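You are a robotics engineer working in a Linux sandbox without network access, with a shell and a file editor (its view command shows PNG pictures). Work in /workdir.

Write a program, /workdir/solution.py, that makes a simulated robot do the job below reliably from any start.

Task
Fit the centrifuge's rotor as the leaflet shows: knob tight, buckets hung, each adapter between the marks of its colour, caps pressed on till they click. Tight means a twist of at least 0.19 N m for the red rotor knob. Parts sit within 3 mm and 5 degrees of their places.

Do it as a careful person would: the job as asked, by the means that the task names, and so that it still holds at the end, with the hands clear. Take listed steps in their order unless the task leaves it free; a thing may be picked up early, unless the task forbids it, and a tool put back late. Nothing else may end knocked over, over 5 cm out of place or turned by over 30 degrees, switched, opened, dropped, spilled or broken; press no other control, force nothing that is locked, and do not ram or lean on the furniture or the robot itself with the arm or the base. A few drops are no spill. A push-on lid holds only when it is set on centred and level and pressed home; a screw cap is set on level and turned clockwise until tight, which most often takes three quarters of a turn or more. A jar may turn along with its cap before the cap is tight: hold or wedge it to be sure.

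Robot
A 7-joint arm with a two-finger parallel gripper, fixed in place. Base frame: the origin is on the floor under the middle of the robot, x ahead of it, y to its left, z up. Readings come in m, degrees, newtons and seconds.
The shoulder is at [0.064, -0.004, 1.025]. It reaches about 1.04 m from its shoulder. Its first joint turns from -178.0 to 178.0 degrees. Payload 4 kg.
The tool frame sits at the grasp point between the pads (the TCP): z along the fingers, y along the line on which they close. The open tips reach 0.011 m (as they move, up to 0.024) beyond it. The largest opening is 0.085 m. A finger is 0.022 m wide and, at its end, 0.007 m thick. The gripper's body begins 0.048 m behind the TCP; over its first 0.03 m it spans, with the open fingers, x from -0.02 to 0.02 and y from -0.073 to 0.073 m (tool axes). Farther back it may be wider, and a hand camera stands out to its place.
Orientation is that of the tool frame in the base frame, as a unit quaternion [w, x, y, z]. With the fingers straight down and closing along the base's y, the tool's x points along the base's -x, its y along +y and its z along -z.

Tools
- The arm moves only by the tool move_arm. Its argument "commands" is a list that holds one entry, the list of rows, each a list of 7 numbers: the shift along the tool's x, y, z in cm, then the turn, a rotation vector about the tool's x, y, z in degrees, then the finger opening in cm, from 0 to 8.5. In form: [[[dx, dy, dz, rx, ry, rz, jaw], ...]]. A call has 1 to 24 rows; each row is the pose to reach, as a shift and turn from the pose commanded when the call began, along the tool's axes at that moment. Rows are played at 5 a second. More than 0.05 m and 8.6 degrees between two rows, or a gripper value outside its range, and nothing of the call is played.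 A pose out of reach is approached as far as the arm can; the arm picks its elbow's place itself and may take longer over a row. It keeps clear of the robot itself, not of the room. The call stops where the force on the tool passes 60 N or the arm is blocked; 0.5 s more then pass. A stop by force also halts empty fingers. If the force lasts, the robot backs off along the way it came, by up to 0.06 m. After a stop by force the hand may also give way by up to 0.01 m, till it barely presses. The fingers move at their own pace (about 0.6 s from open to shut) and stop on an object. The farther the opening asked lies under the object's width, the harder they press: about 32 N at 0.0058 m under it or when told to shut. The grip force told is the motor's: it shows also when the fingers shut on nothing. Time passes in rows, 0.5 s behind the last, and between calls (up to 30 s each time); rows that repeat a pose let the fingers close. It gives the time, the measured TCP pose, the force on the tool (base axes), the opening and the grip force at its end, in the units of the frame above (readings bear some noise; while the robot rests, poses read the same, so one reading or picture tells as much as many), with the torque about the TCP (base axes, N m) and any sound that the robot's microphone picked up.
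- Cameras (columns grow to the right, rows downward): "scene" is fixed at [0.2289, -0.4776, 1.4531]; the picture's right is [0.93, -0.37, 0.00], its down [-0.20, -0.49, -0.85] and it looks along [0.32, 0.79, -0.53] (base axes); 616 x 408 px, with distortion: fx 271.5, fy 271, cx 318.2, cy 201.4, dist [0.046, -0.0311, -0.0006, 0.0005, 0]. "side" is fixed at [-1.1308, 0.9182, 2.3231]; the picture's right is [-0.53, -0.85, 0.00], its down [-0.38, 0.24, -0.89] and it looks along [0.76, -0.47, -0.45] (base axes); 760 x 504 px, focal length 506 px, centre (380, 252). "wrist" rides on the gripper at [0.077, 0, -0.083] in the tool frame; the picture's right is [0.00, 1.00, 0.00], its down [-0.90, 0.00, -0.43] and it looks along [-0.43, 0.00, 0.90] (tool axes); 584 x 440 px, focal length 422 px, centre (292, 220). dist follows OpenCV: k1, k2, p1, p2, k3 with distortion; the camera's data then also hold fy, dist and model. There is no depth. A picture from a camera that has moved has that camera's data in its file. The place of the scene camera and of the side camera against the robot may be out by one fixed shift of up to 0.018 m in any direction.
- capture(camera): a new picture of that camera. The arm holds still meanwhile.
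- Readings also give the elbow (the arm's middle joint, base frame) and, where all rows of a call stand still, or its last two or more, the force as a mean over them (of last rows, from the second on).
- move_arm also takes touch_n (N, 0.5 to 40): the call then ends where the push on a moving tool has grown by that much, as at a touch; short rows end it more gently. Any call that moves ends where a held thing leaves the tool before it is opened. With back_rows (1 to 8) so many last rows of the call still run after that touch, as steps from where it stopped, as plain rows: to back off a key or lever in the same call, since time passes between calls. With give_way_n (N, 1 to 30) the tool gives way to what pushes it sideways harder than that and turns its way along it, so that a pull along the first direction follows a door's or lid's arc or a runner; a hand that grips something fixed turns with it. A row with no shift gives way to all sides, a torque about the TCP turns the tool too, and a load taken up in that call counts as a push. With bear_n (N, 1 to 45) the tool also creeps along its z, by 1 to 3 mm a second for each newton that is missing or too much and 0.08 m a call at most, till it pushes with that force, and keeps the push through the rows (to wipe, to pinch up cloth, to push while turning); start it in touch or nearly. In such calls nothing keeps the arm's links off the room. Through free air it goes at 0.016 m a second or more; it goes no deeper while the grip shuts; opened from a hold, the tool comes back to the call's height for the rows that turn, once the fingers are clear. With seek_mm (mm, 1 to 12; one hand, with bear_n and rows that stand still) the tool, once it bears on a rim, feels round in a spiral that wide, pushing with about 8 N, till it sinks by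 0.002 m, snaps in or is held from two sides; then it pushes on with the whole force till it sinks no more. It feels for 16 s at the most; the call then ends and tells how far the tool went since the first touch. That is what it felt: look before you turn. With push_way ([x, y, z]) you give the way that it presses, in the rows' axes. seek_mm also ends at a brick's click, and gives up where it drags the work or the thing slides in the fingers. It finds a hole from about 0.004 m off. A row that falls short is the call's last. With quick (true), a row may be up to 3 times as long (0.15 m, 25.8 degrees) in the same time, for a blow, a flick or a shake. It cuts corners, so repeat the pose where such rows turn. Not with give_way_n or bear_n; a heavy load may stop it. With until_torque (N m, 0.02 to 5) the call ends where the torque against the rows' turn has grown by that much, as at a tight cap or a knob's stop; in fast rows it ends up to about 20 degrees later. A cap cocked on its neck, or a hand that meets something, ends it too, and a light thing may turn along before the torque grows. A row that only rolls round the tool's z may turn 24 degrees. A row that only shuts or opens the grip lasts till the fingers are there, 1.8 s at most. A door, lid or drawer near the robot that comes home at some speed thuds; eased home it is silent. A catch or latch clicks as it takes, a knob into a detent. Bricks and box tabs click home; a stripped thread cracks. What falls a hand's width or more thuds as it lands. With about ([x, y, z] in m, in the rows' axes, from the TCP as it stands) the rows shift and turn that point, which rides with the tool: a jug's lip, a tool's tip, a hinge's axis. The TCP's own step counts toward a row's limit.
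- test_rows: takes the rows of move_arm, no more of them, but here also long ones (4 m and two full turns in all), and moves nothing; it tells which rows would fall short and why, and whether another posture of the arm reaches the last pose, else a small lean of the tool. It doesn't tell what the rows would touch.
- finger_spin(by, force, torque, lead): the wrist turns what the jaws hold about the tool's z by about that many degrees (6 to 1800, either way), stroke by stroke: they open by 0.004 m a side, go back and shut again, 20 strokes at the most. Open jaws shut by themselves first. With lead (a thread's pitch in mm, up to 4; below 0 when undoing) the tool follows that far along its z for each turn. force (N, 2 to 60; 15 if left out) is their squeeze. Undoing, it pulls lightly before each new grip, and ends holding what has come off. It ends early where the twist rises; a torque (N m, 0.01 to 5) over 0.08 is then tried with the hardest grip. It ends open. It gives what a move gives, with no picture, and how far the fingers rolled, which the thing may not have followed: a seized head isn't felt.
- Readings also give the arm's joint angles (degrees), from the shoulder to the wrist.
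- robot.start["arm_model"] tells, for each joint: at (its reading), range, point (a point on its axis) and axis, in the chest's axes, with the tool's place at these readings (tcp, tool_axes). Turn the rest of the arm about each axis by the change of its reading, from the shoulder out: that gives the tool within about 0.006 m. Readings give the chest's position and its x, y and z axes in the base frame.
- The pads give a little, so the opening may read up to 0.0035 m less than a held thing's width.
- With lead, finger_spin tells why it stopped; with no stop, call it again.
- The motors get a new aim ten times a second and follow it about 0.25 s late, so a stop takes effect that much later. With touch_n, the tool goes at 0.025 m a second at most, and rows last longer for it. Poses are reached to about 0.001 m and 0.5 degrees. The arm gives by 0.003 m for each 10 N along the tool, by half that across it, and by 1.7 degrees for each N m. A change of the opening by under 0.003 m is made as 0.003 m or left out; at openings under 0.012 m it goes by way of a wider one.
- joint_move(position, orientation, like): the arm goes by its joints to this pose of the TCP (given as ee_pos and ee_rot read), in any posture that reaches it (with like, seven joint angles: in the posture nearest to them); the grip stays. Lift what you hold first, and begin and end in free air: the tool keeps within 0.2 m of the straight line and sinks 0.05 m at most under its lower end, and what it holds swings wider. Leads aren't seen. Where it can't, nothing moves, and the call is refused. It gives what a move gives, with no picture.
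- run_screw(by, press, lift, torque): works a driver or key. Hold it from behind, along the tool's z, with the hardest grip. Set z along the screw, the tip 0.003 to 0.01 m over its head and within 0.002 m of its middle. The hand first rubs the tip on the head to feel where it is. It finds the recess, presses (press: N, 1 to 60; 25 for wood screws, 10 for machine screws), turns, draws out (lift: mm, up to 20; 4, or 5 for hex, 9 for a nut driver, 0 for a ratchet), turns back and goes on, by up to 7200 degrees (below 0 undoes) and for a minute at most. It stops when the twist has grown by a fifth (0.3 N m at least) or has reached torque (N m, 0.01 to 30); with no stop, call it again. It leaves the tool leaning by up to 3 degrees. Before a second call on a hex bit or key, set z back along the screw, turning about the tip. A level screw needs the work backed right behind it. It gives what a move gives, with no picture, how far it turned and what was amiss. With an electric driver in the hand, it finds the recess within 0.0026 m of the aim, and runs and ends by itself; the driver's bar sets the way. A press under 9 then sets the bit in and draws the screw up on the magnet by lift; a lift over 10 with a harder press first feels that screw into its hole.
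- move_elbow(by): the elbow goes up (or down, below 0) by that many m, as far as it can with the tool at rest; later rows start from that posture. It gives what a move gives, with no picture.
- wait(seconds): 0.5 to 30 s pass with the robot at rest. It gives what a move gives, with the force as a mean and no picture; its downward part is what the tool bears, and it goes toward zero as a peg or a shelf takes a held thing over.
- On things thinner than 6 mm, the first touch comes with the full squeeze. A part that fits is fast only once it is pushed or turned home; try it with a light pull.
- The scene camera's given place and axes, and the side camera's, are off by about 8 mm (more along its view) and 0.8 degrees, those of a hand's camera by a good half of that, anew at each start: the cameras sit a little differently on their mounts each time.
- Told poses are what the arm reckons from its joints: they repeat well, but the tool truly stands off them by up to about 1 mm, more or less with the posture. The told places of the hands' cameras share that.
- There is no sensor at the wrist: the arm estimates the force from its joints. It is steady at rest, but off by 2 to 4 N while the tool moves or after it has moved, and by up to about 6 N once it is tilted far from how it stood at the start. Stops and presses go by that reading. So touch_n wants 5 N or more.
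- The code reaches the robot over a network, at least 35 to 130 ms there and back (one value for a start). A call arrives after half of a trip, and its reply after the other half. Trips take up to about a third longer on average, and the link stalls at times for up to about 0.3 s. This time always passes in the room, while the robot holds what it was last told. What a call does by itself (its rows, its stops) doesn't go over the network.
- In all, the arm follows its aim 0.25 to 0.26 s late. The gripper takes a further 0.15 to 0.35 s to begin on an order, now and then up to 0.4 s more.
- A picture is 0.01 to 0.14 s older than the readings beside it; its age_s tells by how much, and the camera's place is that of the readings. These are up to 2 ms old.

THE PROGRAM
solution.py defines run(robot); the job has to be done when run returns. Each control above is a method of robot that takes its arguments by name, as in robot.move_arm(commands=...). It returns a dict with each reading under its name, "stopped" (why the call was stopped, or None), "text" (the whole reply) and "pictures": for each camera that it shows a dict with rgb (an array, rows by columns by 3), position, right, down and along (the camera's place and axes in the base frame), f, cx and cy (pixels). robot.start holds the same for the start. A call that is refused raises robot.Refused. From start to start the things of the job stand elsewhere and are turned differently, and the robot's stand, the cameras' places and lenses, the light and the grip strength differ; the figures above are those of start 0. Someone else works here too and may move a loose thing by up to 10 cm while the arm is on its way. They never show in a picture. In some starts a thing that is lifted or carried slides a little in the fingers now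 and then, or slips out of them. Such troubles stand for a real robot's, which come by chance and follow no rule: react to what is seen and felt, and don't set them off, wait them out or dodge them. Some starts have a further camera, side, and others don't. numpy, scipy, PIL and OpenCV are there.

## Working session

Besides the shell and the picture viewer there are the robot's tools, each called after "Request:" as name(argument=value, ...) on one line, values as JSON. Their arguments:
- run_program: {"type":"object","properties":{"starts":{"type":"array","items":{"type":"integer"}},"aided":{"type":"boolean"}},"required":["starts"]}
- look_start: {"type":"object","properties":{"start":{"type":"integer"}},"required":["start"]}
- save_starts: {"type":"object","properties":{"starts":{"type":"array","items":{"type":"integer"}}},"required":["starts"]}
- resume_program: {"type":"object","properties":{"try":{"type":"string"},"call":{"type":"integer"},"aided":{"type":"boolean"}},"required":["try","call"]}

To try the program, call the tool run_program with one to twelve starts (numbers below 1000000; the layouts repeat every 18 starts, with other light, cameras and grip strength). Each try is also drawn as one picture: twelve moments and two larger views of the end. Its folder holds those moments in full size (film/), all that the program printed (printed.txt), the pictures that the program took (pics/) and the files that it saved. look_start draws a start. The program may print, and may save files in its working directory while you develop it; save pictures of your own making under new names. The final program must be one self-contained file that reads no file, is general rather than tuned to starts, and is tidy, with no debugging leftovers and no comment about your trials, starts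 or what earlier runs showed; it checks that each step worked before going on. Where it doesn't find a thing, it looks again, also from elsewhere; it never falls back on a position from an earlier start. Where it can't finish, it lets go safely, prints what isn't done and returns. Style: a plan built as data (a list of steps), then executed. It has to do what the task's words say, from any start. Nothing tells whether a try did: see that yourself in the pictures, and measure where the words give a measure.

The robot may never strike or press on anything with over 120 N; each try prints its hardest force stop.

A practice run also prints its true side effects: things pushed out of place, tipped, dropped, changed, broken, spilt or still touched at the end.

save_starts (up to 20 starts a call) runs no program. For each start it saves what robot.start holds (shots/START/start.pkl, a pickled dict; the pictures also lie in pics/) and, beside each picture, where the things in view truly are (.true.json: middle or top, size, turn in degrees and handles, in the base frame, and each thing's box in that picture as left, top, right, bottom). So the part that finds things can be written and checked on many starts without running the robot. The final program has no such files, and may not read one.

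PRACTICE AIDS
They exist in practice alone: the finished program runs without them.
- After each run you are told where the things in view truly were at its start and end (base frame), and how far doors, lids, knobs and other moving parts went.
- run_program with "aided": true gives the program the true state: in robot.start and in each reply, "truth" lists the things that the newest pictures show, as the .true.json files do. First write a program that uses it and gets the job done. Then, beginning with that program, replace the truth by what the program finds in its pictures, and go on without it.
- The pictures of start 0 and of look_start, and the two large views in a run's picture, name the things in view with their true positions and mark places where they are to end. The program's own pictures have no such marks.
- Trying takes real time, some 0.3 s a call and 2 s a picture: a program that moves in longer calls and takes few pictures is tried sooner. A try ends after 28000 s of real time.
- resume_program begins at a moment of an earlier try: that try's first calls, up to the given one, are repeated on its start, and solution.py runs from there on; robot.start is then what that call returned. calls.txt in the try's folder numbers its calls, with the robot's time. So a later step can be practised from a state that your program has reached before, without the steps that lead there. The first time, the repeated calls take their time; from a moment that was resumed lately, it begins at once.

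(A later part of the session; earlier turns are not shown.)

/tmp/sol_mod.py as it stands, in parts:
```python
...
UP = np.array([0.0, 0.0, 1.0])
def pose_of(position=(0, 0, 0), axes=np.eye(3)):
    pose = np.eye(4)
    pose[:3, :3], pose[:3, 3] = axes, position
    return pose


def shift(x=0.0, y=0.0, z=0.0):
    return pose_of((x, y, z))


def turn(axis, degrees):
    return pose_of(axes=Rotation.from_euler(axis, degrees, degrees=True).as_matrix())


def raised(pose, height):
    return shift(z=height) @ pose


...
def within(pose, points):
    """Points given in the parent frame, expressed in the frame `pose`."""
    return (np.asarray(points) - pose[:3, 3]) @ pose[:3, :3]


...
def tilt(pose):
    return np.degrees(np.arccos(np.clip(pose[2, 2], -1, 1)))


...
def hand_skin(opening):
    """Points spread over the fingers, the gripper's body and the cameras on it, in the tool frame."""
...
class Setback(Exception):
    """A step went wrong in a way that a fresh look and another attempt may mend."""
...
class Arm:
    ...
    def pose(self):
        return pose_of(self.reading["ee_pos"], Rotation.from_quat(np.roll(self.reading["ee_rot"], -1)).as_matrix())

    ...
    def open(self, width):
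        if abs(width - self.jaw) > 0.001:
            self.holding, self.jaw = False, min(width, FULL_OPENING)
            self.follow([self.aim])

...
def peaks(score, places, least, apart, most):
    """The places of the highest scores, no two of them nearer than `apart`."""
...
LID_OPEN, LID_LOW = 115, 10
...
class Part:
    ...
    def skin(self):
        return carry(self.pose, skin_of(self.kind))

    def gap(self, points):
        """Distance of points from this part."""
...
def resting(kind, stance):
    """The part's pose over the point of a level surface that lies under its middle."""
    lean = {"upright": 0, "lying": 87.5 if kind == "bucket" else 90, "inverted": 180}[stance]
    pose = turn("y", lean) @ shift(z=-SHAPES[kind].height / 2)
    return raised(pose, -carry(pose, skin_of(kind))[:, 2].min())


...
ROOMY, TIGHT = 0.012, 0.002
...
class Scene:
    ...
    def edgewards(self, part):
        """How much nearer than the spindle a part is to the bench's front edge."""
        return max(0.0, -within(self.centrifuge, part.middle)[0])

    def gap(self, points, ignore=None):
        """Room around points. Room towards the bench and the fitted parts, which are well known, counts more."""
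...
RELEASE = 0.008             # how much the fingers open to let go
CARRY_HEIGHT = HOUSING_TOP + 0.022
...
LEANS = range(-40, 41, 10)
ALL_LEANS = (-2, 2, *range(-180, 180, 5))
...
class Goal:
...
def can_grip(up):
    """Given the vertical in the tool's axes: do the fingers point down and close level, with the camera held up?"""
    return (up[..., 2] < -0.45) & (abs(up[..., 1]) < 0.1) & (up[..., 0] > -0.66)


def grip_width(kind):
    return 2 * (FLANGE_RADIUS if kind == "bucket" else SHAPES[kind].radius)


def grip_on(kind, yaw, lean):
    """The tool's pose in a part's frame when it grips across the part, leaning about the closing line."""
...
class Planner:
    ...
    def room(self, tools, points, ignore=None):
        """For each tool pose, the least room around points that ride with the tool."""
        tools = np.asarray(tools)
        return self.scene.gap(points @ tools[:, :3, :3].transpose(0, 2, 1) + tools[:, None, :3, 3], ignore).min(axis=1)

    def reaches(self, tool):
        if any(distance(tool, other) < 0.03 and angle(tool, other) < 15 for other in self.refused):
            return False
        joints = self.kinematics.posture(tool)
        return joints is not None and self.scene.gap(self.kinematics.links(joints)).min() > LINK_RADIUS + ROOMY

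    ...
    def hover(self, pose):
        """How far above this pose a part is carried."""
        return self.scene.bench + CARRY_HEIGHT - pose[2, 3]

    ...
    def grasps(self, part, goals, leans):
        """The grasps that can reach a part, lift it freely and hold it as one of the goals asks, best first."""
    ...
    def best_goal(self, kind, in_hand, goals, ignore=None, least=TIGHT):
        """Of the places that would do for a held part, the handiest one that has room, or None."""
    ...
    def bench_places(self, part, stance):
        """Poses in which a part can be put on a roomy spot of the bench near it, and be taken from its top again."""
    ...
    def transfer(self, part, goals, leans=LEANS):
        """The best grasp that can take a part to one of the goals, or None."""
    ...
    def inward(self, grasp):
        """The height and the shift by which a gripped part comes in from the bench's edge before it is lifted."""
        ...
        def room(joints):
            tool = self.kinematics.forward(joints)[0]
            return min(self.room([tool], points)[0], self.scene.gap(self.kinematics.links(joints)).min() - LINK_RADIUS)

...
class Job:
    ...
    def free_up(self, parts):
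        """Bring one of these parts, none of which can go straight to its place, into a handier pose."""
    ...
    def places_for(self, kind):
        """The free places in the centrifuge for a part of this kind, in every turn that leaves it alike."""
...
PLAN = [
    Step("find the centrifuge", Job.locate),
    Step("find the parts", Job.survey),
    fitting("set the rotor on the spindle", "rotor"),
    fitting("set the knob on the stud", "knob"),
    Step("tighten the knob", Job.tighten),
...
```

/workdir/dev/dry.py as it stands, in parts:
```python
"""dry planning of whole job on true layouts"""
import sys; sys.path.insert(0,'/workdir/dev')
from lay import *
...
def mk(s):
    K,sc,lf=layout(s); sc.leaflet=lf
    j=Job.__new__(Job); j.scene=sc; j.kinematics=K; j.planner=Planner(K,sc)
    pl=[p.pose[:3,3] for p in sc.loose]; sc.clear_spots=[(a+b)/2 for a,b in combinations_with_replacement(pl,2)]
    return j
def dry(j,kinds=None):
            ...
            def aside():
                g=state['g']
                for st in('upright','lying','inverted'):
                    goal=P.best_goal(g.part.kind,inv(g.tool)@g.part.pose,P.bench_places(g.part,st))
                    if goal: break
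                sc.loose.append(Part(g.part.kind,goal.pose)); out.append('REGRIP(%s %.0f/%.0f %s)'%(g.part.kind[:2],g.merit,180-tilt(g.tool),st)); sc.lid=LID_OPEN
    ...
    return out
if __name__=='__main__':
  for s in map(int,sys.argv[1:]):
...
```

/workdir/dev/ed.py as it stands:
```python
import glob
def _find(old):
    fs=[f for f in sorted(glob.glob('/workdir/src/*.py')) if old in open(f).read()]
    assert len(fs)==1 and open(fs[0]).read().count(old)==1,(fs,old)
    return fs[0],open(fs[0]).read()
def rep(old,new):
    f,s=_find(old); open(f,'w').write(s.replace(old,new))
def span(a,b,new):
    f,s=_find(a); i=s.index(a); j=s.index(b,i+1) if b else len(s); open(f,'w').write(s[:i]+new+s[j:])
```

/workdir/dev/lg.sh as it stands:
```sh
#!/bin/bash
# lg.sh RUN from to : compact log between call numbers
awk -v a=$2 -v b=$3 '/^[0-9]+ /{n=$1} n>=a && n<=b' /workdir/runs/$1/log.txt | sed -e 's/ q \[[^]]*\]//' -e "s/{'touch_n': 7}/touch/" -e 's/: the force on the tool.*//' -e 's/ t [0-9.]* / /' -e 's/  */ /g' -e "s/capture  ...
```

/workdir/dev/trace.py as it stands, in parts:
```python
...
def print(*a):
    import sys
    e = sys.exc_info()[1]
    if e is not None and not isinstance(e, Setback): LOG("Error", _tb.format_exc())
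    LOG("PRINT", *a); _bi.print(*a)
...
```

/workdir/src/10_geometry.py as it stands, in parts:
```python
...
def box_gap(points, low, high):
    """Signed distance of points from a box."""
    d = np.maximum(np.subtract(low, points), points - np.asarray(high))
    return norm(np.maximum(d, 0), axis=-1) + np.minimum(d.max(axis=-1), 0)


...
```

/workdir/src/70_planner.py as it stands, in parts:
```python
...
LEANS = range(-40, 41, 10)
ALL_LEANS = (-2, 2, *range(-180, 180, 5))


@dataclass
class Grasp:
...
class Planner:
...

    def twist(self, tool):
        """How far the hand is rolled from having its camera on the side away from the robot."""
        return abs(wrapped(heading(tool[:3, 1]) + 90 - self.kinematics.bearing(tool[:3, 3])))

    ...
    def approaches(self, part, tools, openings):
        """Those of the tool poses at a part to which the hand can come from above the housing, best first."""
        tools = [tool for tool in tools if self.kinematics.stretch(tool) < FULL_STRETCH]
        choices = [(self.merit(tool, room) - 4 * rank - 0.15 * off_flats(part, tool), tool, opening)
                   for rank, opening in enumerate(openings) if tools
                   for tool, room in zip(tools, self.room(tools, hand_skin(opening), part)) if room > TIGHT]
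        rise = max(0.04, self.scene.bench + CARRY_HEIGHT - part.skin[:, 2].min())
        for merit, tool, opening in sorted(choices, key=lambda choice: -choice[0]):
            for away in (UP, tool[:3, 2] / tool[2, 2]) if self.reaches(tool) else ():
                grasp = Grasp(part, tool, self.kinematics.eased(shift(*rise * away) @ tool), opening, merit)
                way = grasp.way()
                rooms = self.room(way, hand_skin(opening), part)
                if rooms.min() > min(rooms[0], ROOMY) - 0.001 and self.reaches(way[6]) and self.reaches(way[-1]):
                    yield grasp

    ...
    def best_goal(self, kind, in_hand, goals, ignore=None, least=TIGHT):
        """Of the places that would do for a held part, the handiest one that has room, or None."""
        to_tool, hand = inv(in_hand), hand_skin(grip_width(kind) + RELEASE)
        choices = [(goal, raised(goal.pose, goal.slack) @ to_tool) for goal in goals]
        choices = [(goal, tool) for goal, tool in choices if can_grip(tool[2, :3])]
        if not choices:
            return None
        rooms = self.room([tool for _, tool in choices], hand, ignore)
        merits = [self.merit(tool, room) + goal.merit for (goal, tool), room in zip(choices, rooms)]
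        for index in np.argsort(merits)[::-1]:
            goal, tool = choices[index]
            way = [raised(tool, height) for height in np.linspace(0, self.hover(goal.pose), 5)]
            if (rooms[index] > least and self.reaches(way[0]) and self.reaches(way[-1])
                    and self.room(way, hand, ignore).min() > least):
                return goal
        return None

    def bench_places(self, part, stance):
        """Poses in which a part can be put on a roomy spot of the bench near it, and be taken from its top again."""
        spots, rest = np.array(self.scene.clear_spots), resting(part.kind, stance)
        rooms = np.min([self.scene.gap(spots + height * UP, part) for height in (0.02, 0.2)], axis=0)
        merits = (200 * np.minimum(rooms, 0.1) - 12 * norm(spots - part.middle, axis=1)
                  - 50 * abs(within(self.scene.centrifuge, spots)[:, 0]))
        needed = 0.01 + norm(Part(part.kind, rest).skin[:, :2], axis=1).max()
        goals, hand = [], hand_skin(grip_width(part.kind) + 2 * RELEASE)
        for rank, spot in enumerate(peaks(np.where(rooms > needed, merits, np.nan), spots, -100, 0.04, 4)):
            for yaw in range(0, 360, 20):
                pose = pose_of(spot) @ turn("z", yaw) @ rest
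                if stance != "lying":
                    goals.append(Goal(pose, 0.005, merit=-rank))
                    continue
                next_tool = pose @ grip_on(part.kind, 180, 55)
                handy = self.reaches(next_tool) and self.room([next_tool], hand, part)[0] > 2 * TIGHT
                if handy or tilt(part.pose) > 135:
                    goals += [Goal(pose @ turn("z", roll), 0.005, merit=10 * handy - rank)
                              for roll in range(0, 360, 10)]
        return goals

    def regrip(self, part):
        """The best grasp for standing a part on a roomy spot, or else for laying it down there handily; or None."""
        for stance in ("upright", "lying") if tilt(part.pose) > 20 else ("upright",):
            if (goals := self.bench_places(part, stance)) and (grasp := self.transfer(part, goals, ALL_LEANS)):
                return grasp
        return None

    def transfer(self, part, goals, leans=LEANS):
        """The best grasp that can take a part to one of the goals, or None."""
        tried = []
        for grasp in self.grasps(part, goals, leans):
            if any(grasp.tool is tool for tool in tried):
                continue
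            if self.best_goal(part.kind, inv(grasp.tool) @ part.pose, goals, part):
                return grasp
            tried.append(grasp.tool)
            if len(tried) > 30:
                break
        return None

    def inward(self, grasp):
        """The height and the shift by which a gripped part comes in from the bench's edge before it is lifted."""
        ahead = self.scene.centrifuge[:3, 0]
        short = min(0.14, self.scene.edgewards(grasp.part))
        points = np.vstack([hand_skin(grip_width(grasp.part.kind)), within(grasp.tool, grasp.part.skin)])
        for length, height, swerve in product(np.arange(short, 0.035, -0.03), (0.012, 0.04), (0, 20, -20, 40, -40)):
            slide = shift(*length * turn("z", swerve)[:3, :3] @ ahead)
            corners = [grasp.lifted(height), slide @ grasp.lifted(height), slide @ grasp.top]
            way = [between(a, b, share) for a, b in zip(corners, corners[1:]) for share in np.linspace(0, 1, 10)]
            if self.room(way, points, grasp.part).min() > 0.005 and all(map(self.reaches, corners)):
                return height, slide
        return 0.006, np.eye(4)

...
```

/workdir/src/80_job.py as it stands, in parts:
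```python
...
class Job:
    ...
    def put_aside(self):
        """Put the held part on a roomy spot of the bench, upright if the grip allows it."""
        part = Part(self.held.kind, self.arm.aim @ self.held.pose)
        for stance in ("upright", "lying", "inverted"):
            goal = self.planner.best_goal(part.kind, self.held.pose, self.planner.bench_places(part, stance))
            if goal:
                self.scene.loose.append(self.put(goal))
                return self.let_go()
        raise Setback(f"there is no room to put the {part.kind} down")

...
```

```bash
cd /workdir && dev/lg.sh 030_start1 236 292 130 | grep -v "share\|cap$" | sed 's/ blu(.*//; s/ F \[.*w / w /'
```

```text
236 move_arm [0.2873, 0.5183, 0.9437] w 0.0311 
 held knob in cf [ 3.1 251.6 189.4 69.4 65.7 -56.5] in hand [ 6.1 0.3 13.9] [-57.3 -0.1]
238 joint_move [0.2284, 0.4709, 0.9255] w 0.0311 
 held knob in cf [ -54.6 239.9 171.4 122.5 -13.6 -124.2] in hand [ 6.1 0.2 13.7] [-57.3 -0.1]
240 move_arm [0.2284, 0.471, 0.7791] w 0.0311 
 held knob in cf [ -54.2 240. 25.7 123. -13.7 -123.6] in hand [ 6.3 0.2 13.5] [-57.3 -0.1]
242 move_arm touch [0.2279, 0.471, 0.7709] w 4
 held knob in cf [ -54.3 240.4 17.5 122.8 -13.7 -123.8] in hand [ 6.5 0.1 13.2] [-57.3 -0.1]
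244 move_arm [0.2279, 0.471, 0.7709] w 0.04 
245 move_arm [0.2276, 0.4704, 0.8161] w 0.04 
STEP set the knob on the stud
 grasp knob [-64. 241. 16.] merit 3.3 lean 35 twist 149 open 0.048 away [-0. 0. 0.17]
246 joint_move [0.2205, 0.4646, 0.9403] w 0.04 
247 move_arm [0.2205, 0.4645, 0.9402] w 0.0479 
 loose
249 move_arm [0.2207, 0.4647, 0.8082] w 0.0479 
 loose
PRINT set the knob on the stud: things have moved around the knob
251 move_arm [0.2203, 0.4651, 0.9402] w 0.0479 
252 joint_move [0.2148, 0.5393, 1.1322] w 0.0479 
253 move_arm [0.2147, 0.5394, 1.1322] w 0.0851 
 loose
255 joint_move [0.3145, 0.5182, 0.9283] w 0.0851 
257 joint_move [0.2489, 0.4786, 0.9347] w 0.0851 
258 joint_move [0.1767, 0.3971, 0.9287] w 0.0851 
 examine knob [(np.float64(0.53), -55), (np.float64(0.42), -50), (np.float64(0.93), 90), (np.float64(0.76), 41)]
 examined 0.93 90
STEP set the knob on the stud
 grasp knob [-67. 220. 16.] merit 3.8 lean 30 twist 151 open 0.048 away [-0. -0. 0.17]
260 joint_move [0.2339, 0.4484, 0.9409] w 0.0851 
261 move_arm [0.2341, 0.4484, 0.941] w 0.0479 
 loose
263 move_arm [0.2339, 0.449, 0.8086] w 0.0479 
 loose kno(-67,219 t90)
265 move_arm touch [0.2334, 0.4483, 0.7692] w 0.0479 
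 loose kno(-67,219 t90)
267 move_arm [0.2334, 0.4482, 0.7693] w 0.0319 
268 move_arm [0.2336, 0.4489, 0.7809] w 0.0319 
269 move_arm [0.2829, 0.4949, 0.7811] w 0.0319 
270 move_arm [0.283, 0.4947, 0.9411] w 0.0319 
 held knob in cf [ 11.5 219.7 188.1 -124.9 3.1 127. ] in hand [-7.2 0.2 18.8] [49.2 -0.4]
272 joint_move [0.2296, 0.49, 0.9249] w 0.0319 
 held knob in cf [-70.9 231.9 171.8 -44.6 81.6 44.4] in hand [-7.5 0.3 19.2] [49.3 -0.4]
274 move_arm [0.2298, 0.4909, 0.778] w 0.0319 
 held knob in cf [-70.1 232.8 25.6 -44.9 82. 44.3] in hand [-7.1 0.2 18.8] [49.5 -0.4]
276 move_arm touch [0.23, 0.4899, 0.7693] w 4
 held knob in cf [-70.3 232.2 16.2 -44.3 81.4 44.7] in hand [-7. 0.3 18.6] [49.3 -0.5]
278 move_arm [0.23, 0.49, 0.7693] w 0.0395 
279 move_arm [0.2299, 0.4897, 0.8143] w 0.0395 
STEP set the knob on the stud
 grasp knob [-65. 241. 16.] merit 8.2 lean 30 twist 29 open 0.048 away [0. 0. 0.17]
280 joint_move [0.2305, 0.49, 0.9414] w 0.0395 
281 move_arm [0.2306, 0.4899, 0.9413] w 0.0476 
 loose kno(-64,240 t89)
283 move_arm [0.23, 0.4892, 0.8085] w 0.0476 
 loose kno(-66,241 t90)
285 move_arm touch [0.228, 0.4892, 0.7689] w 0.0476 
 loose kno(-66,241 t90)
287 move_arm [0.2281, 0.4893, 0.7694] w 0.0316 
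288 move_arm [0.229, 0.4888, 0.8089] w 0.0316 
289 move_arm [0.2955, 0.4921, 0.8084] w 0.0316 
290 move_arm [0.2959, 0.493, 0.9416] w 0.0316 
 held knob in cf [-19.9 189. 188.5 -44.5 81.3 45. ] in hand [-7.2 0.2 19.1] [49.4 -0.3]
292 joint_move [0.2299, 0.4896, 0.9258] w 0.0316 
```

```bash
cd /workdir && cp -r src dev/src_v5 && cat dev/lay.py && cat > dev/mc.py <<'E'
"""Monte-Carlo dry test of righting a fallen part: mc.py kind stance seeds layouts..."""
import sys; sys.path.insert(0,'/workdir/dev')
from dry import *
ORDER=[st.arguments[0] for st in PLAN if st.action is Job.fit]
def trial(s,kind,stance,seed):
    r=np.random.default_rng(s*100+seed); j=mk(s); sc,P=j.scene,j.planner
    for k in ORDER[:ORDER.index(kind)]:
        g=j.places_for(k)[0]; sc.loose.remove(next(p for p in sc.loose if p.kind==k)); sc.fitted[k,g.seat]=Part(k,g.pose)
    ps=[p for p in sc.loose if p.kind==kind]; part=ps[r.integers(len(ps))]; home=part.pose[:3,3].copy()
    if kind!='knob' and seed%2:
        for p in ps:
            if p is not part: sc.loose.remove(p)
    while True:
        part.pose=pose_of(home+np.r_[r.normal(0,.05,2),0])@turn('z',r.uniform(0,360))@resting(kind,stance)
        if sc.gap(part.skin+.003*UP,part).min()>.001 and sc.edgewards(part)<.17: break
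    out=[str((within(sc.centrifuge,part.middle)[:2]*100).round())]; state={'p':part}
    def take(g): state['g']=g; sc.loose.remove(g.part)
    def aside():
        g=state['g']; pads=shift(z=.015); hand=pads@shift(r.normal(0,.0005),0,r.normal(0,.0007))@turn('y',r.normal(0,2))@inv(pads)@inv(g.tool)@g.part.pose
        held=Part(g.part.kind,P.inward(g)[1]@g.top@hand)
        for st in('upright','lying','inverted'):
            goal=P.best_goal(g.part.kind,hand,P.bench_places(held,st))
            if goal: break
        else: raise Setback('noroom')
        new=Part(g.part.kind,goal.pose); sc.loose.append(new); out.append('%s:%.0f>%s'%(g.part.kind[:2],180-tilt(g.tool),st[:2])); sc.lid=LID_OPEN
        if g.part is state['p']: state['p']=new
    def drag(t,pull): t.part.pose=pull@t.part.pose; out.append('DRAG')
    def lid(a): sc.lid=a; out.append('LID')
    j.take,j.put_aside,j.drag,j.swing_lid=take,aside,drag,lid
    for att in range(9):
        p=state['p']
        if tilt(p.pose)<20 and P.transfer(p,j.places_for(kind)): return 'ok',att,out
        try: j.free_up([p])
        except Setback as e: return 'FAIL',att,out+[str(e)]
    return 'LOOP',att,out
if __name__=='__main__':
    kind,stance=sys.argv[1:3]; res=[]
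    for s in map(int,sys.argv[4:] or range(18)):
        for seed in range(int(sys.argv[3])):
            t=time.time(); o=trial(s,kind,stance,seed); res.append((o[0]=='ok',o[1],time.time()-t))
            if o[0]!='ok' or o[1]>4: print(s,seed,o[0],' '.join(o[2]),flush=True)
    print(kind,stance,len(res),'ok/moves/time',np.mean(res,axis=0).round(2))
E
export OMP_NUM_THREADS=1; (timeout 560 python dev/mc.py knob inverted 2 > /tmp/o1 & timeout 560 python dev/mc.py cap inverted 2 > /tmp/o2; wait); cat /tmp/o1 /tmp/o2
```

```text
import sys; sys.path.insert(0,'/workdir/dev')
from lib import *
D=L('/workdir/dev/layouts.pkl')
def layout(s):
    T,cf=D[s]; K=Kinematics(L(f'/workdir/shots/{s}/start.pkl'))
    sc=Scene(cf,[st.arguments[0] for st in PLAN if st.action is Job.fit])
    sc.loose=[Part(KIND[x['name']],pose_of(np.r_[x['centre'][:2],cf[2,3]])@turn('z',x['yaw'])) for x in T if x['name'] in KIND]
    lf=[pose_of(np.r_[x['centre'][:2],cf[2,3]])@turn('z',x['yaw']+90)@shift(-.0965) for x in T if x['name']=='leaflet']
    return K,sc,(lf or [None])[0]
1 1 ok [-9. 38.] kn:50>in kn:40>ly kn:0>ly kn:35>ly kn:35>up
6 0 ok [-15.  39.] kn:30>in kn:30>ly kn:0>ly kn:30>ly kn:30>up
6 1 ok [-11.  35.] kn:30>in kn:30>in kn:30>ly kn:0>ly kn:30>up
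8 0 LOOP [-12.  39.] kn:50>ly kn:0>ly kn:0>ly kn:0>ly kn:0>ly kn:0>ly kn:0>ly kn:0>ly kn:0>ly
8 1 LOOP [-15.  37.] kn:30>in kn:50>ly kn:0>ly kn:0>ly kn:0>ly kn:0>ly kn:0>ly kn:0>ly kn:0>ly
9 0 ok [-12.  37.] kn:40>ly kn:0>ly kn:35>ly kn:35>ly kn:35>up
15 1 ok [-5. 43.] bl:0>up kn:40>ly kn:5>ly kn:30>ly kn:30>up
knob inverted 36 ok/moves/time [0.94 3.69 5.39]
cap inverted 36 ok/moves/time [1.   2.39 3.75]
```

```bash
cd /workdir && python - <<'E'
import sys; sys.path.insert(0,'dev')
from ed import *
span('    def bench_places(self, part, stance):','    def inward(self, grasp):','''    def bench_places(self, part, stance):
        """Poses in which a part can be put on a roomy spot of the bench, near it by preference."""
        spots, rest = np.array(self.scene.clear_spots), resting(part.kind, stance)
        ahead, left, _ = within(self.scene.centrifuge, spots).T
        rooms = np.min([self.scene.gap(spots + height * UP, part) for height in (0.02, 0.2)], axis=0)
        merits = 200 * np.minimum(rooms, 0.1) - 12 * norm(spots - part.middle, axis=1) - 50 * abs(ahead)
        roomy = rooms > 0.01 + norm(Part(part.kind, rest).skin[:, :2], axis=1).max()
        return [Goal(pose_of(spot) @ turn("z", yaw) @ rest, 0.005, merit=-rank - 12 * norm(spot - part.middle))
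                for side in (left > 0, left < 0)
                for rank, spot in enumerate(peaks(np.where(roomy & side, merits, np.nan), spots, -100, 0.04, 4))
                for yaw in range(0, 360, 20)]

    def lying_places(self, part):
        """Poses in which a part can be laid on the bench, by preference so that the next grasp can stand it up."""
        standing, hand = self.bench_places(part, "upright"), hand_skin(grip_width(part.kind) + 2 * RELEASE)
        grips = [grip_on(part.kind, 180 * (lean > 0), lean) for lean in (-55, -50, -45, -35, 35, 45, 50, 55)]
        grips = [grip for grip in grips if can_grip((resting(part.kind, "lying") @ grip)[2, :3])
                 and self.serves(grip, part, standing, SAGS)]
        goals = []
        for goal in self.bench_places(part, "lying"):
            handy = any(self.room([tool], hand, part)[0] > 2 * TIGHT and self.reaches(tool)
                        and self.reaches(raised(tool, CARRY_HEIGHT)) for tool in (goal.pose @ grip for grip in grips))
            goals += [replace(goal, pose=goal.pose @ turn("z", roll), merit=goal.merit + HANDY * handy)
                      for roll in range(0, 360, 10) if handy or tilt(part.pose) > 135]
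        return goals

    def places_aside(self, part):
        """Lists of places on the bench for a part: standing, then lying, then on its head."""
        yield self.bench_places(part, "upright")
        yield self.lying_places(part)
        yield self.bench_places(part, "inverted")

    def regrip(self, part):
        """The best grasp for standing a part on a roomy spot, or else for laying it down there handily; or None."""
        for goals in filter(None, islice(self.places_aside(part), 2 if tilt(part.pose) > 20 else 1)):
            for sags in (SAGS, (0,)):
                if grasp := self.transfer(part, goals, ALL_LEANS, sags):
                    return grasp
        return None

    def serves(self, grip, part, goals, sags):
        """Whether a part in this grip can go to one of the goals, also if it turns in the fingers by these angles."""
        return all(self.best_goal(part.kind, turn("y", sag) @ inv(grip), goals, part) for sag in sags)

    def transfer(self, part, goals, leans=LEANS, sags=(0,)):
        """The best grasp that can take a part to one of the goals, or None."""
        tried = []
        for grasp in self.grasps(part, goals, leans):
            if any(grasp.tool is tool for tool in tried):
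                continue
            if self.serves(inv(part.pose) @ grasp.tool, part, goals, sags):
                return grasp
            tried.append(grasp.tool)
            if len(tried) > 30:
                break
        return None

''')
rep('''ALL_LEANS = (-2, 2, *range(-180, 180, 5))
''','''ALL_LEANS = (-2, 2, *range(-180, 180, 5))
SAGS = (0, -3, 3)           # by how much a part may turn in the fingers as it is taken
HANDY = 20                  # the merit of a place from which a lying part can be stood up
''')
rep('''        for stance in ("upright", "lying", "inverted"):
            goal = self.planner.best_goal(part.kind, self.held.pose, self.planner.bench_places(part, stance))
            if goal:
''','''        for goals in self.planner.places_aside(part):
            if goal := self.planner.best_goal(part.kind, self.held.pose, goals):
''')
s=open('dev/mc.py').read()
s=s.replace("""for st in('upright','lying','inverted'):
            goal=P.best_goal(g.part.kind,hand,P.bench_places(held,st))""","""for st,goals in zip(('upright','lying','inverted'),P.places_aside(held)):
            goal=P.best_goal(g.part.kind,hand,goals)""")
open('dev/mc.py','w').write(s)
s=open('dev/dry.py').read()
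s=s.replace("""for st in('upright','lying','inverted'):
                    goal=P.best_goal(g.part.kind,inv(g.tool)@g.part.pose,P.bench_places(g.part,st))""","""for st,gl in zip(('upright','lying','inverted'),P.places_aside(g.part)):
                    goal=P.best_goal(g.part.kind,inv(g.tool)@g.part.pose,gl)""")
open('dev/dry.py','w').write(s)
E
export OMP_NUM_THREADS=1; python -c "
import sys; sys.path.insert(0,'dev'); import lib"; (timeout 560 python dev/mc.py knob inverted 2 > /tmp/o1 & sleep 3; timeout 560 python dev/mc.py cap inverted 2 > /tmp/o2; wait); cat /tmp/o1 /tmp/o2
```

```text
4 1 ok [-12.  42.] kn:30>in kn:30>ly ca:0>up kn:50>in kn:35>ly kn:0>ly kn:35>up
```

```bash
cd /workdir && export OMP_NUM_THREADS=1; timeout 500 python -m cProfile -s cumtime dev/mc.py knob inverted 1 8 | head -40 | cut -c1-140
```

```text
knob inverted 1 ok/moves/time [ 1.    3.   30.04]
         9124706 function calls (9109076 primitive calls) in 30.604 seconds

   Ordered by: cumulative time

   ncalls  tottime  percall  cumtime  percall filename:lineno(function)
    397/1    0.006    0.000   30.615   30.615 {built-in method builtins.exec}
        1    0.000    0.000   30.615   30.615 mc.py:1(<module>)
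        1    0.000    0.000   30.042   30.042 mc.py:5(trial)
        3    0.002    0.001   28.808    9.603 sol_mod.py:1632(free_up)
     1835    0.230    0.000   22.675    0.012 sol_mod.py:1094(room)
     2195    0.121    0.000   22.673    0.010 sol_mod.py:977(gap)
       72    0.177    0.002   21.027    0.292 sol_mod.py:1144(best_goal)
       70    0.000    0.000   20.029    0.286 {built-in method builtins.all}
       31    0.000    0.000   20.021    0.646 sol_mod.py:1201(serves)
       98    0.003    0.000   20.021    0.204 sol_mod.py:1203(<genexpr>)
       16    0.000    0.000   19.975    1.248 sol_mod.py:1187(places_aside)
        4    0.036    0.009   19.932    4.983 sol_mod.py:1173(lying_places)
        3    0.000    0.000   17.553    5.851 sol_mod.py:1193(regrip)
    62334    4.233    0.000   17.365    0.000 sol_mod.py:97(box_gap)
     8480    0.354    0.000   14.579    0.002 sol_mod.py:787(gap)
    21837    1.356    0.000   14.055    0.001 sol_mod.py:103(cylinder_gap)
   218703   13.298    0.000   13.298    0.000 {method 'reduce' of 'numpy.ufunc' objects}
        3    0.001    0.000   11.253    3.751 sol_mod.py:1584(move_aside)
        3    0.001    0.000   11.252    3.751 mc.py:18(aside)
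    77559    0.042    0.000    8.992    0.000 {method 'max' of 'numpy.ndarray' objects}
    77559    0.027    0.000    8.949    0.000 _methods.py:41(_amax)
        8    0.003    0.000    8.914    1.114 sol_mod.py:1205(transfer)
     2195    0.103    0.000    5.629    0.003 sol_mod.py:574(centrifuge_gap)
1910/1462    0.003    0.000    5.355    0.004 {built-in method builtins.any}
     2267    0.006    0.000    5.352    0.002 sol_mod.py:1181(<genexpr>)
     1183    0.007    0.000    4.818    0.004 sol_mod.py:1099(reaches)
     1183    0.724    0.001    4.535    0.004 sol_mod.py:209(posture)
    79010    0.818    0.000    4.484    0.000 _linalg.py:2623(norm)
       15    0.049    0.003    3.004    0.200 sol_mod.py:1131(grasps)
       15    0.002    0.000    1.986    0.132 sol_mod.py:1116(approaches)
    14241    0.743    0.000    1.451    0.000 sol_mod.py:187(forward)
       57    0.003    0.000    1.290    0.023 __init__.py:1(<module>)
    17620    1.135    0.000    1.137    0.000 sol_mod.py:47(within)
   278073    0.355    0.000    0.923    0.000 sol_mod.py:24(pose_of)
```

```bash
cd /workdir && python - <<'E'
import sys; sys.path.insert(0,'dev')
from ed import *
rep('''    d = np.maximum(np.subtract(low, points), points - np.asarray(high))
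    return norm(np.maximum(d, 0), axis=-1) + np.minimum(d.max(axis=-1), 0)
''','''    beyond = np.array([np.maximum(a - x, x - b) for x, a, b in zip(np.moveaxis(points, -1, 0), low, high)])
    return norm(np.maximum(beyond, 0), axis=0) + np.minimum(beyond.max(axis=0), 0)
''')
span('''        choices = [(goal, raised(goal.pose, goal.slack) @ to_tool) for goal in goals]''','''    def bench_places(''','''        tools = [raised(goal.pose, goal.slack) @ to_tool for goal in goals]
        choices = [(self.merit(tool, ROOMY) + goal.merit, goal, tool)
                   for goal, tool in zip(goals, tools) if can_grip(tool[2, :3])]
        best, highest = None, -np.inf
        for hope, goal, tool in sorted(choices, key=lambda choice: -choice[0]):
            if hope <= highest:
                break
            room = self.room([tool], hand, ignore)[0]
            merit = self.merit(tool, room) + goal.merit
            way = [raised(tool, height) for height in np.linspace(0, self.hover(goal.pose), 5)]
            if (room > least and merit > highest and self.reaches_along(way)
                    and self.room(way, hand, ignore).min() > least):
                best, highest = goal, merit
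        return best

''')
rep('''    def twist(self, tool):
        """How far the hand is rolled''','''    def reaches_along(self, tools):
        """Whether the arm gets from the first of these poses to the last without unwinding a joint."""
        ends = tools[0], tools[-1]
        return all(map(self.reaches, ends)) and abs(np.subtract(*map(self.kinematics.posture, ends))).max() < 180

    def twist(self, tool):
        """How far the hand is rolled''')
rep('''self.reaches(way[6]) and self.reaches(way[-1]):''','''self.reaches(way[6]) and self.reaches_along(way):''')
rep('''            handy = any(self.room([tool], hand, part)[0] > 2 * TIGHT and self.reaches(tool)
                        and self.reaches(raised(tool, CARRY_HEIGHT)) for tool in (goal.pose @ grip for grip in grips))
''','''            handy = any(self.room([tool], hand, part)[0] > 2 * TIGHT
                        and self.reaches_along([tool, raised(tool, CARRY_HEIGHT)])
                        for tool in (goal.pose @ grip for grip in grips))
''')
E
export OMP_NUM_THREADS=1; timeout 500 python -m cProfile -s cumtime dev/mc.py knob inverted 1 8 | head -28 | cut -c1-140
```

```text
knob inverted 1 ok/moves/time [ 1.   3.  15.1]
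         14828058 function calls (14811778 primitive calls) in 15.595 seconds

   Ordered by: cumulative time

   ncalls  tottime  percall  cumtime  percall filename:lineno(function)
    397/1    0.006    0.000   15.606   15.606 {built-in method builtins.exec}
        1    0.000    0.000   15.606   15.606 mc.py:1(<module>)
        1    0.000    0.000   15.104   15.104 mc.py:5(trial)
        3    0.001    0.000   14.616    4.872 sol_mod.py:1639(free_up)
 1155/506    0.003    0.000    9.507    0.019 {built-in method builtins.all}
       16    0.000    0.000    9.093    0.568 sol_mod.py:1194(places_aside)
        4    0.032    0.008    9.048    2.262 sol_mod.py:1179(lying_places)
        3    0.000    0.000    9.010    3.003 sol_mod.py:1200(regrip)
       72    0.175    0.002    8.023    0.111 sol_mod.py:1149(best_goal)
       31    0.000    0.000    7.340    0.237 sol_mod.py:1208(serves)
       98    0.007    0.000    7.339    0.075 sol_mod.py:1210(<genexpr>)
     4624    0.139    0.000    7.194    0.002 sol_mod.py:977(gap)
     4177    0.091    0.000    6.911    0.002 sol_mod.py:1094(room)
        3    0.001    0.000    5.605    1.868 sol_mod.py:1591(move_aside)
        3    0.001    0.000    5.604    1.868 mc.py:18(aside)
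     1085    0.005    0.000    5.511    0.005 sol_mod.py:1105(reaches_along)
        8    0.002    0.000    5.250    0.656 sol_mod.py:1212(transfer)
     1619    0.837    0.001    5.207    0.003 sol_mod.py:209(posture)
     1345    0.006    0.000    5.180    0.004 sol_mod.py:1099(reaches)
2072/1624    0.003    0.000    4.680    0.003 {built-in method builtins.any}
     2267    0.005    0.000    4.677    0.002 sol_mod.py:1187(<genexpr>)
   128568    1.939    0.000    4.416    0.000 sol_mod.py:97(box_gap)
```

```bash
cd /workdir && cat dev/held4.py; export OMP_NUM_THREADS=1; sed -n 1,200p src/40_centrifuge.py | grep -n "red" 
```

```text
"""regression of the in-hand measurement against the truth"""
import sys; sys.path.insert(0,'/workdir/dev')
from pins import *
def one(run):
    log=open(run+'/log.txt').read(); out=[]; prev=None
    for n,who in re.findall(r"^(\d+) capture \['(\w+)'.*look_at_held",log,re.M):
        v=W(f'{run}/{int(n):04d}.pkl'); j=held(v)
        if who=='take': prev=j.held.pose
        j.held.pose=prev
        try: p=j.look_at_held()
        except Setback: out.append((run[-11:],n,j.held.kind,99,0)); continue
        a=angle(prev,j.held.pose); prev=j.held.pose
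        tr=[np.array(t['centre']) for t in v.d['truth'] or [] if KIND.get(t['name'])==j.held.kind]
        out.append((run[-11:],n,j.held.kind,min([1000*norm(t-Part(j.held.kind,p).middle) for t in tr],default=0),a))
    return out
if __name__=='__main__':
    r=sum(Pool(2).map(one,sorted(sum([glob.glob('/workdir/runs/%s*'%a) for a in sys.argv[1:]],[])),1),[])
    for k in SHAPES: print(k,np.percentile([x[3] for x in r if x[2]==k],[50,90,99]).round(1),end='; ')
    print('\nbad',' '.join('%s/%s %s %.0f'%(x[0][-2:],x[1],x[2][:3],x[3]) for x in r if x[3]>4.5))
    print('slides',' '.join('%s/%s %s %.0fdeg %.0f'%(x[0][-2:],x[1],x[2][:3],x[4],x[3]) for x in r if x[4]>5 and x[3]<4.5))
21:    mirrored = np.stack([points[..., 0], abs(points[..., 1]), points[..., 2]], axis=-1)
26:                   box_gap(mirrored, (0.084, 0, -1), (0.118, 0.167, 0.03)),
```

```bash
cd /workdir && export OMP_NUM_THREADS=1; (timeout 575 python dev/mc.py knob inverted 2 > /tmp/o1 & sleep 3; timeout 570 python dev/mc.py cap inverted 2 > /tmp/o2; wait); cat /tmp/o1 /tmp/o2
```

```text
1 1 LOOP [-9. 38.] kn:30>ly ca:0>up ca:0>up ca:0>up ca:0>up ca:0>up ca:0>up ca:0>up ca:0>up
3 0 LOOP [-16.  40.] kn:35>ly kn:5>ly kn:30>ly kn:30>ly kn:30>ly kn:30>ly kn:30>ly kn:30>ly kn:30>ly
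3 1 ok [-15.  36.] kn:35>ly kn:5>ly kn:30>ly kn:30>ly kn:30>ly kn:30>ly kn:30>up
4 1 ok [-12.  42.] kn:30>in kn:30>ly ca:0>up kn:50>in kn:35>ly kn:0>ly kn:35>up
15 0 FAIL [-3. 45.] bl:0>up kn:40>ly the part cannot be got at
knob inverted 36 ok/moves/time [ 0.92  3.61 13.72]
cap inverted 36 ok/moves/time [1.   2.39 8.05]
```

```bash
cd /workdir && python - <<'E'
import sys; sys.path.insert(0,'dev')
from ed import *
rep('''        merits = 200 * np.minimum(rooms, 0.1) - 12 * norm(spots - part.middle, axis=1) - 50 * abs(ahead)
''','''        merits = 200 * np.minimum(rooms, 0.1) - 50 * abs(ahead)
''')
rep('''            if self.serves(inv(part.pose) @ grasp.tool, part, goals, sags):''','''            if self.serves(inv(part.pose) @ grasp.tool, part, goals, sags):''')
E
export OMP_NUM_THREADS=1; (timeout 575 python dev/mc.py knob inverted 3 0 1 2 3 4 5 6 7 8 > /tmp/o1 & sleep 3; timeout 570 python dev/mc.py knob inverted 3 9 10 11 12 13 14 15 16 17 > /tmp/o2; wait); cat /tmp/o1 /tmp/o2
```

```text
1 1 LOOP [-9. 38.] kn:30>ly ca:0>up ca:0>up ca:0>up ca:0>up ca:0>up ca:0>up ca:0>up ca:0>up
4 1 ok [-12.  42.] kn:30>in kn:30>ly ca:0>up kn:50>in kn:35>ly kn:0>ly kn:35>up
knob inverted 27 ok/moves/time [ 0.96  3.48 13.72]
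15 1 LOOP [-5. 43.] bl:0>up kn:40>ly kn:5>ly kn:0>ly kn:0>ly kn:0>ly kn:0>ly kn:0>ly kn:0>ly
knob inverted 27 ok/moves/time [ 0.96  3.3  12.96]
```

```bash
cd /workdir && cat > /tmp/t6.py <<'E'
import sys; sys.path.insert(0,'/workdir/dev')
from mc import *
import sol_mod
lp=Planner.lying_places
def lp2(self,part):
    g=lp(self,part); st=self.bench_places(part,'upright')
    ok=[lean for lean in (-55,-50,-45,-35,35,45,50,55,58) if self.serves(grip_on(part.kind,180*(lean>0),lean),part,st,SAGS)]
    print('   lying',part.kind,len(g)//36,'handy',sum(x.merit>5 for x in g)//36,ok,[tuple((within(self.scene.centrifuge,x.pose[:3,3])[:2]*100).round().astype(int).tolist()) for x in st[::18]]); return g
Planner.lying_places=lp2
bg=Planner.best_goal
def bg2(self,kind,h,goals,ignore=None,least=TIGHT):
    g=bg(self,kind,h,goals,ignore,least)
    if ignore is None: print('  goal',kind,g and ((within(self.scene.centrifuge,g.pose[:3,3])[:2]*100).round(),round(g.merit,1),round(tilt(g.pose))))
    return g
Planner.best_goal=bg2
print(trial(int(sys.argv[1]),'knob','inverted',int(sys.argv[2])))
E
export OMP_NUM_THREADS=1; (timeout 100 python -u /tmp/t6.py 1 1 2>&1| head -24 > /tmp/o1 & sleep 2;  timeout 100 python -u /tmp/t6.py 15 1 2>&1 | head -24 > /tmp/o2; wait); cat /tmp/o1; echo; cat /tmp/o2
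```

```text
   lying knob 144 handy 26 [-35, 35, 45, 50, 55, 58] [(-7, 24), (0, 32), (-9, 33), (-4, 33), (-1, -40), (1, -34), (12, -23), (-6, -35)]
  goal knob None
   lying knob 144 handy 26 [-35, 35, 45, 50, 55, 58] [(-7, 24), (0, 32), (-9, 33), (-4, 33), (-1, -40), (1, -34), (12, -23), (-6, -35)]
  goal knob (array([  1., -35.]), np.float64(-9.6), 90)
   lying knob 26 handy 26 [-35, 35, 45, 50, 55, 58] [(-7, 24), (0, 32), (-9, 33), (-4, 33), (-1, -40), (1, -34), (12, -23), (-6, -35)]
  goal cap (array([ -1., -40.]), np.float64(-2.4), 0)
   lying knob 25 handy 25 [-35, 35, 45, 50, 55] [(-7, 24), (0, 32), (-9, 33), (-4, 33), (1, -34), (6, -38), (12, -23), (-6, -35)]
  goal cap (array([  6., -38.]), np.float64(-3.4), 0)
   lying knob 26 handy 26 [-35, 35, 45, 50, 55, 58] [(-7, 24), (0, 32), (-9, 33), (-4, 33), (-1, -40), (1, -34), (12, -23), (-6, -35)]
  goal cap (array([ -1., -40.]), np.float64(-2.4), 0)
   lying knob 25 handy 25 [-35, 35, 45, 50, 55] [(-7, 24), (0, 32), (-9, 33), (-4, 33), (1, -34), (6, -38), (12, -23), (-6, -35)]
  goal cap (array([  6., -38.]), np.float64(-3.4), 0)
   lying knob 26 handy 26 [-35, 35, 45, 50, 55, 58] [(-7, 24), (0, 32), (-9, 33), (-4, 33), (-1, -40), (1, -34), (12, -23), (-6, -35)]
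  goal cap (array([ -1., -40.]), np.float64(-2.4), 0)
   lying knob 25 handy 25 [-35, 35, 45, 50, 55] [(-7, 24), (0, 32), (-9, 33), (-4, 33), (1, -34), (6, -38), (12, -23), (-6, -35)]
  goal cap (array([ -1., -40.]), np.float64(-2.2), 0)
   lying knob 25 handy 25 [-35, 35, 45, 50, 55] [(-7, 24), (0, 32), (-9, 33), (-4, 33), (1, -34), (6, -38), (12, -23), (-6, -35)]
  goal cap (array([ -1., -40.]), np.float64(-2.2), 0)
   lying knob 25 handy 25 [-35, 35, 45, 50, 55] [(-7, 24), (0, 32), (-9, 33), (-4, 33), (1, -34), (6, -38), (12, -23), (-6, -35)]
  goal cap (array([  6., -38.]), np.float64(-3.4), 0)
('LOOP', 8, ['[-9. 38.]', 'kn:30>ly', 'ca:0>up', 'ca:0>up', 'ca:0>up', 'ca:0>up', 'ca:0>up', 'ca:0>up', 'ca:0>up', 'ca:0>up'])

   lying knob 144 handy 21 [-35, 35, 45, 50, 55, 58] [(-2, 30), (-6, 25), (-9, 33), (-12, 41), (3, -26), (-7, -37), (4, -36), (-2, -26)]
   lying knob 144 handy 22 [-35, 35, 45, 50, 55, 58] [(0, 40), (-1, 33), (-6, 25), (-6, 41), (3, -26), (-7, -37), (4, -36), (-2, -26)]
  goal blue adapter (array([-2., 30.]), np.float64(-2.9), 0)
   lying knob 144 handy 12 [-35, 35, 45, 50, 55, 58] [(0, 40), (-6, 41), (-12, 41), (1, 22), (3, -26), (-7, -37), (4, -36), (-2, -26)]
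  goal knob None
   lying knob 144 handy 12 [-35, 35, 45, 50, 55, 58] [(0, 40), (-6, 41), (-12, 41), (1, 22), (3, -26), (-7, -37), (4, -36), (-2, -26)]
  goal knob (array([-12.,  40.]), np.float64(-4.4), 90)
   lying knob 12 handy 12 [-35, 35, 45, 50, 55, 58] [(0, 40), (-6, 41), (-12, 41), (1, 22), (3, -26), (-7, -37), (4, -36), (-2, -26)]
  goal knob None
   lying knob 12 handy 12 [-35, 35, 45, 50, 55, 58] [(0, 40), (-6, 41), (-12, 41), (1, 22), (3, -26), (-7, -37), (4, -36), (-2, -26)]
  goal knob (array([ 1., 41.]), np.float64(17.7), 90)
   lying knob 12 handy 12 [-35, 35, 45, 50, 55, 58] [(0, 40), (-6, 41), (-12, 41), (1, 22), (3, -26), (-7, -37), (4, -36), (-2, -26)]
  goal knob None
   lying knob 12 handy 12 [-35, 35, 45, 50, 55, 58] [(0, 40), (-6, 41), (-12, 41), (1, 22), (3, -26), (-7, -37), (4, -36), (-2, -26)]
  goal knob (array([ 1., 41.]), np.float64(17.7), 90)
   lying knob 12 handy 12 [-35, 35, 45, 50, 55, 58] [(0, 40), (-6, 41), (-12, 41), (1, 22), (3, -26), (-7, -37), (4, -36), (-2, -26)]
  goal knob None
   lying knob 12 handy 12 [-35, 35, 45, 50, 55, 58] [(0, 40), (-6, 41), (-12, 41), (1, 22), (3, -26), (-7, -37), (4, -36), (-2, -26)]
  goal knob (array([ 1., 41.]), np.float64(17.8), 90)
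   lying knob 12 handy 12 [-35, 35, 45, 50, 55, 58] [(0, 40), (-6, 41), (-12, 41), (1, 22), (3, -26), (-7, -37), (4, -36), (-2, -26)]
  goal knob None
   lying knob 12 handy 12 [-35, 35, 45, 50, 55, 58] [(0, 40), (-6, 41), (-12, 41), (1, 22), (3, -26), (-7, -37), (4, -36), (-2, -26)]
  goal knob (array([ 1., 41.]), np.float64(17.7), 90)
   lying knob 12 handy 12 [-35, 35, 45, 50, 55, 58] [(0, 40), (-6, 41), (-12, 41), (1, 22), (3, -26), (-7, -37), (4, -36), (-2, -26)]
```

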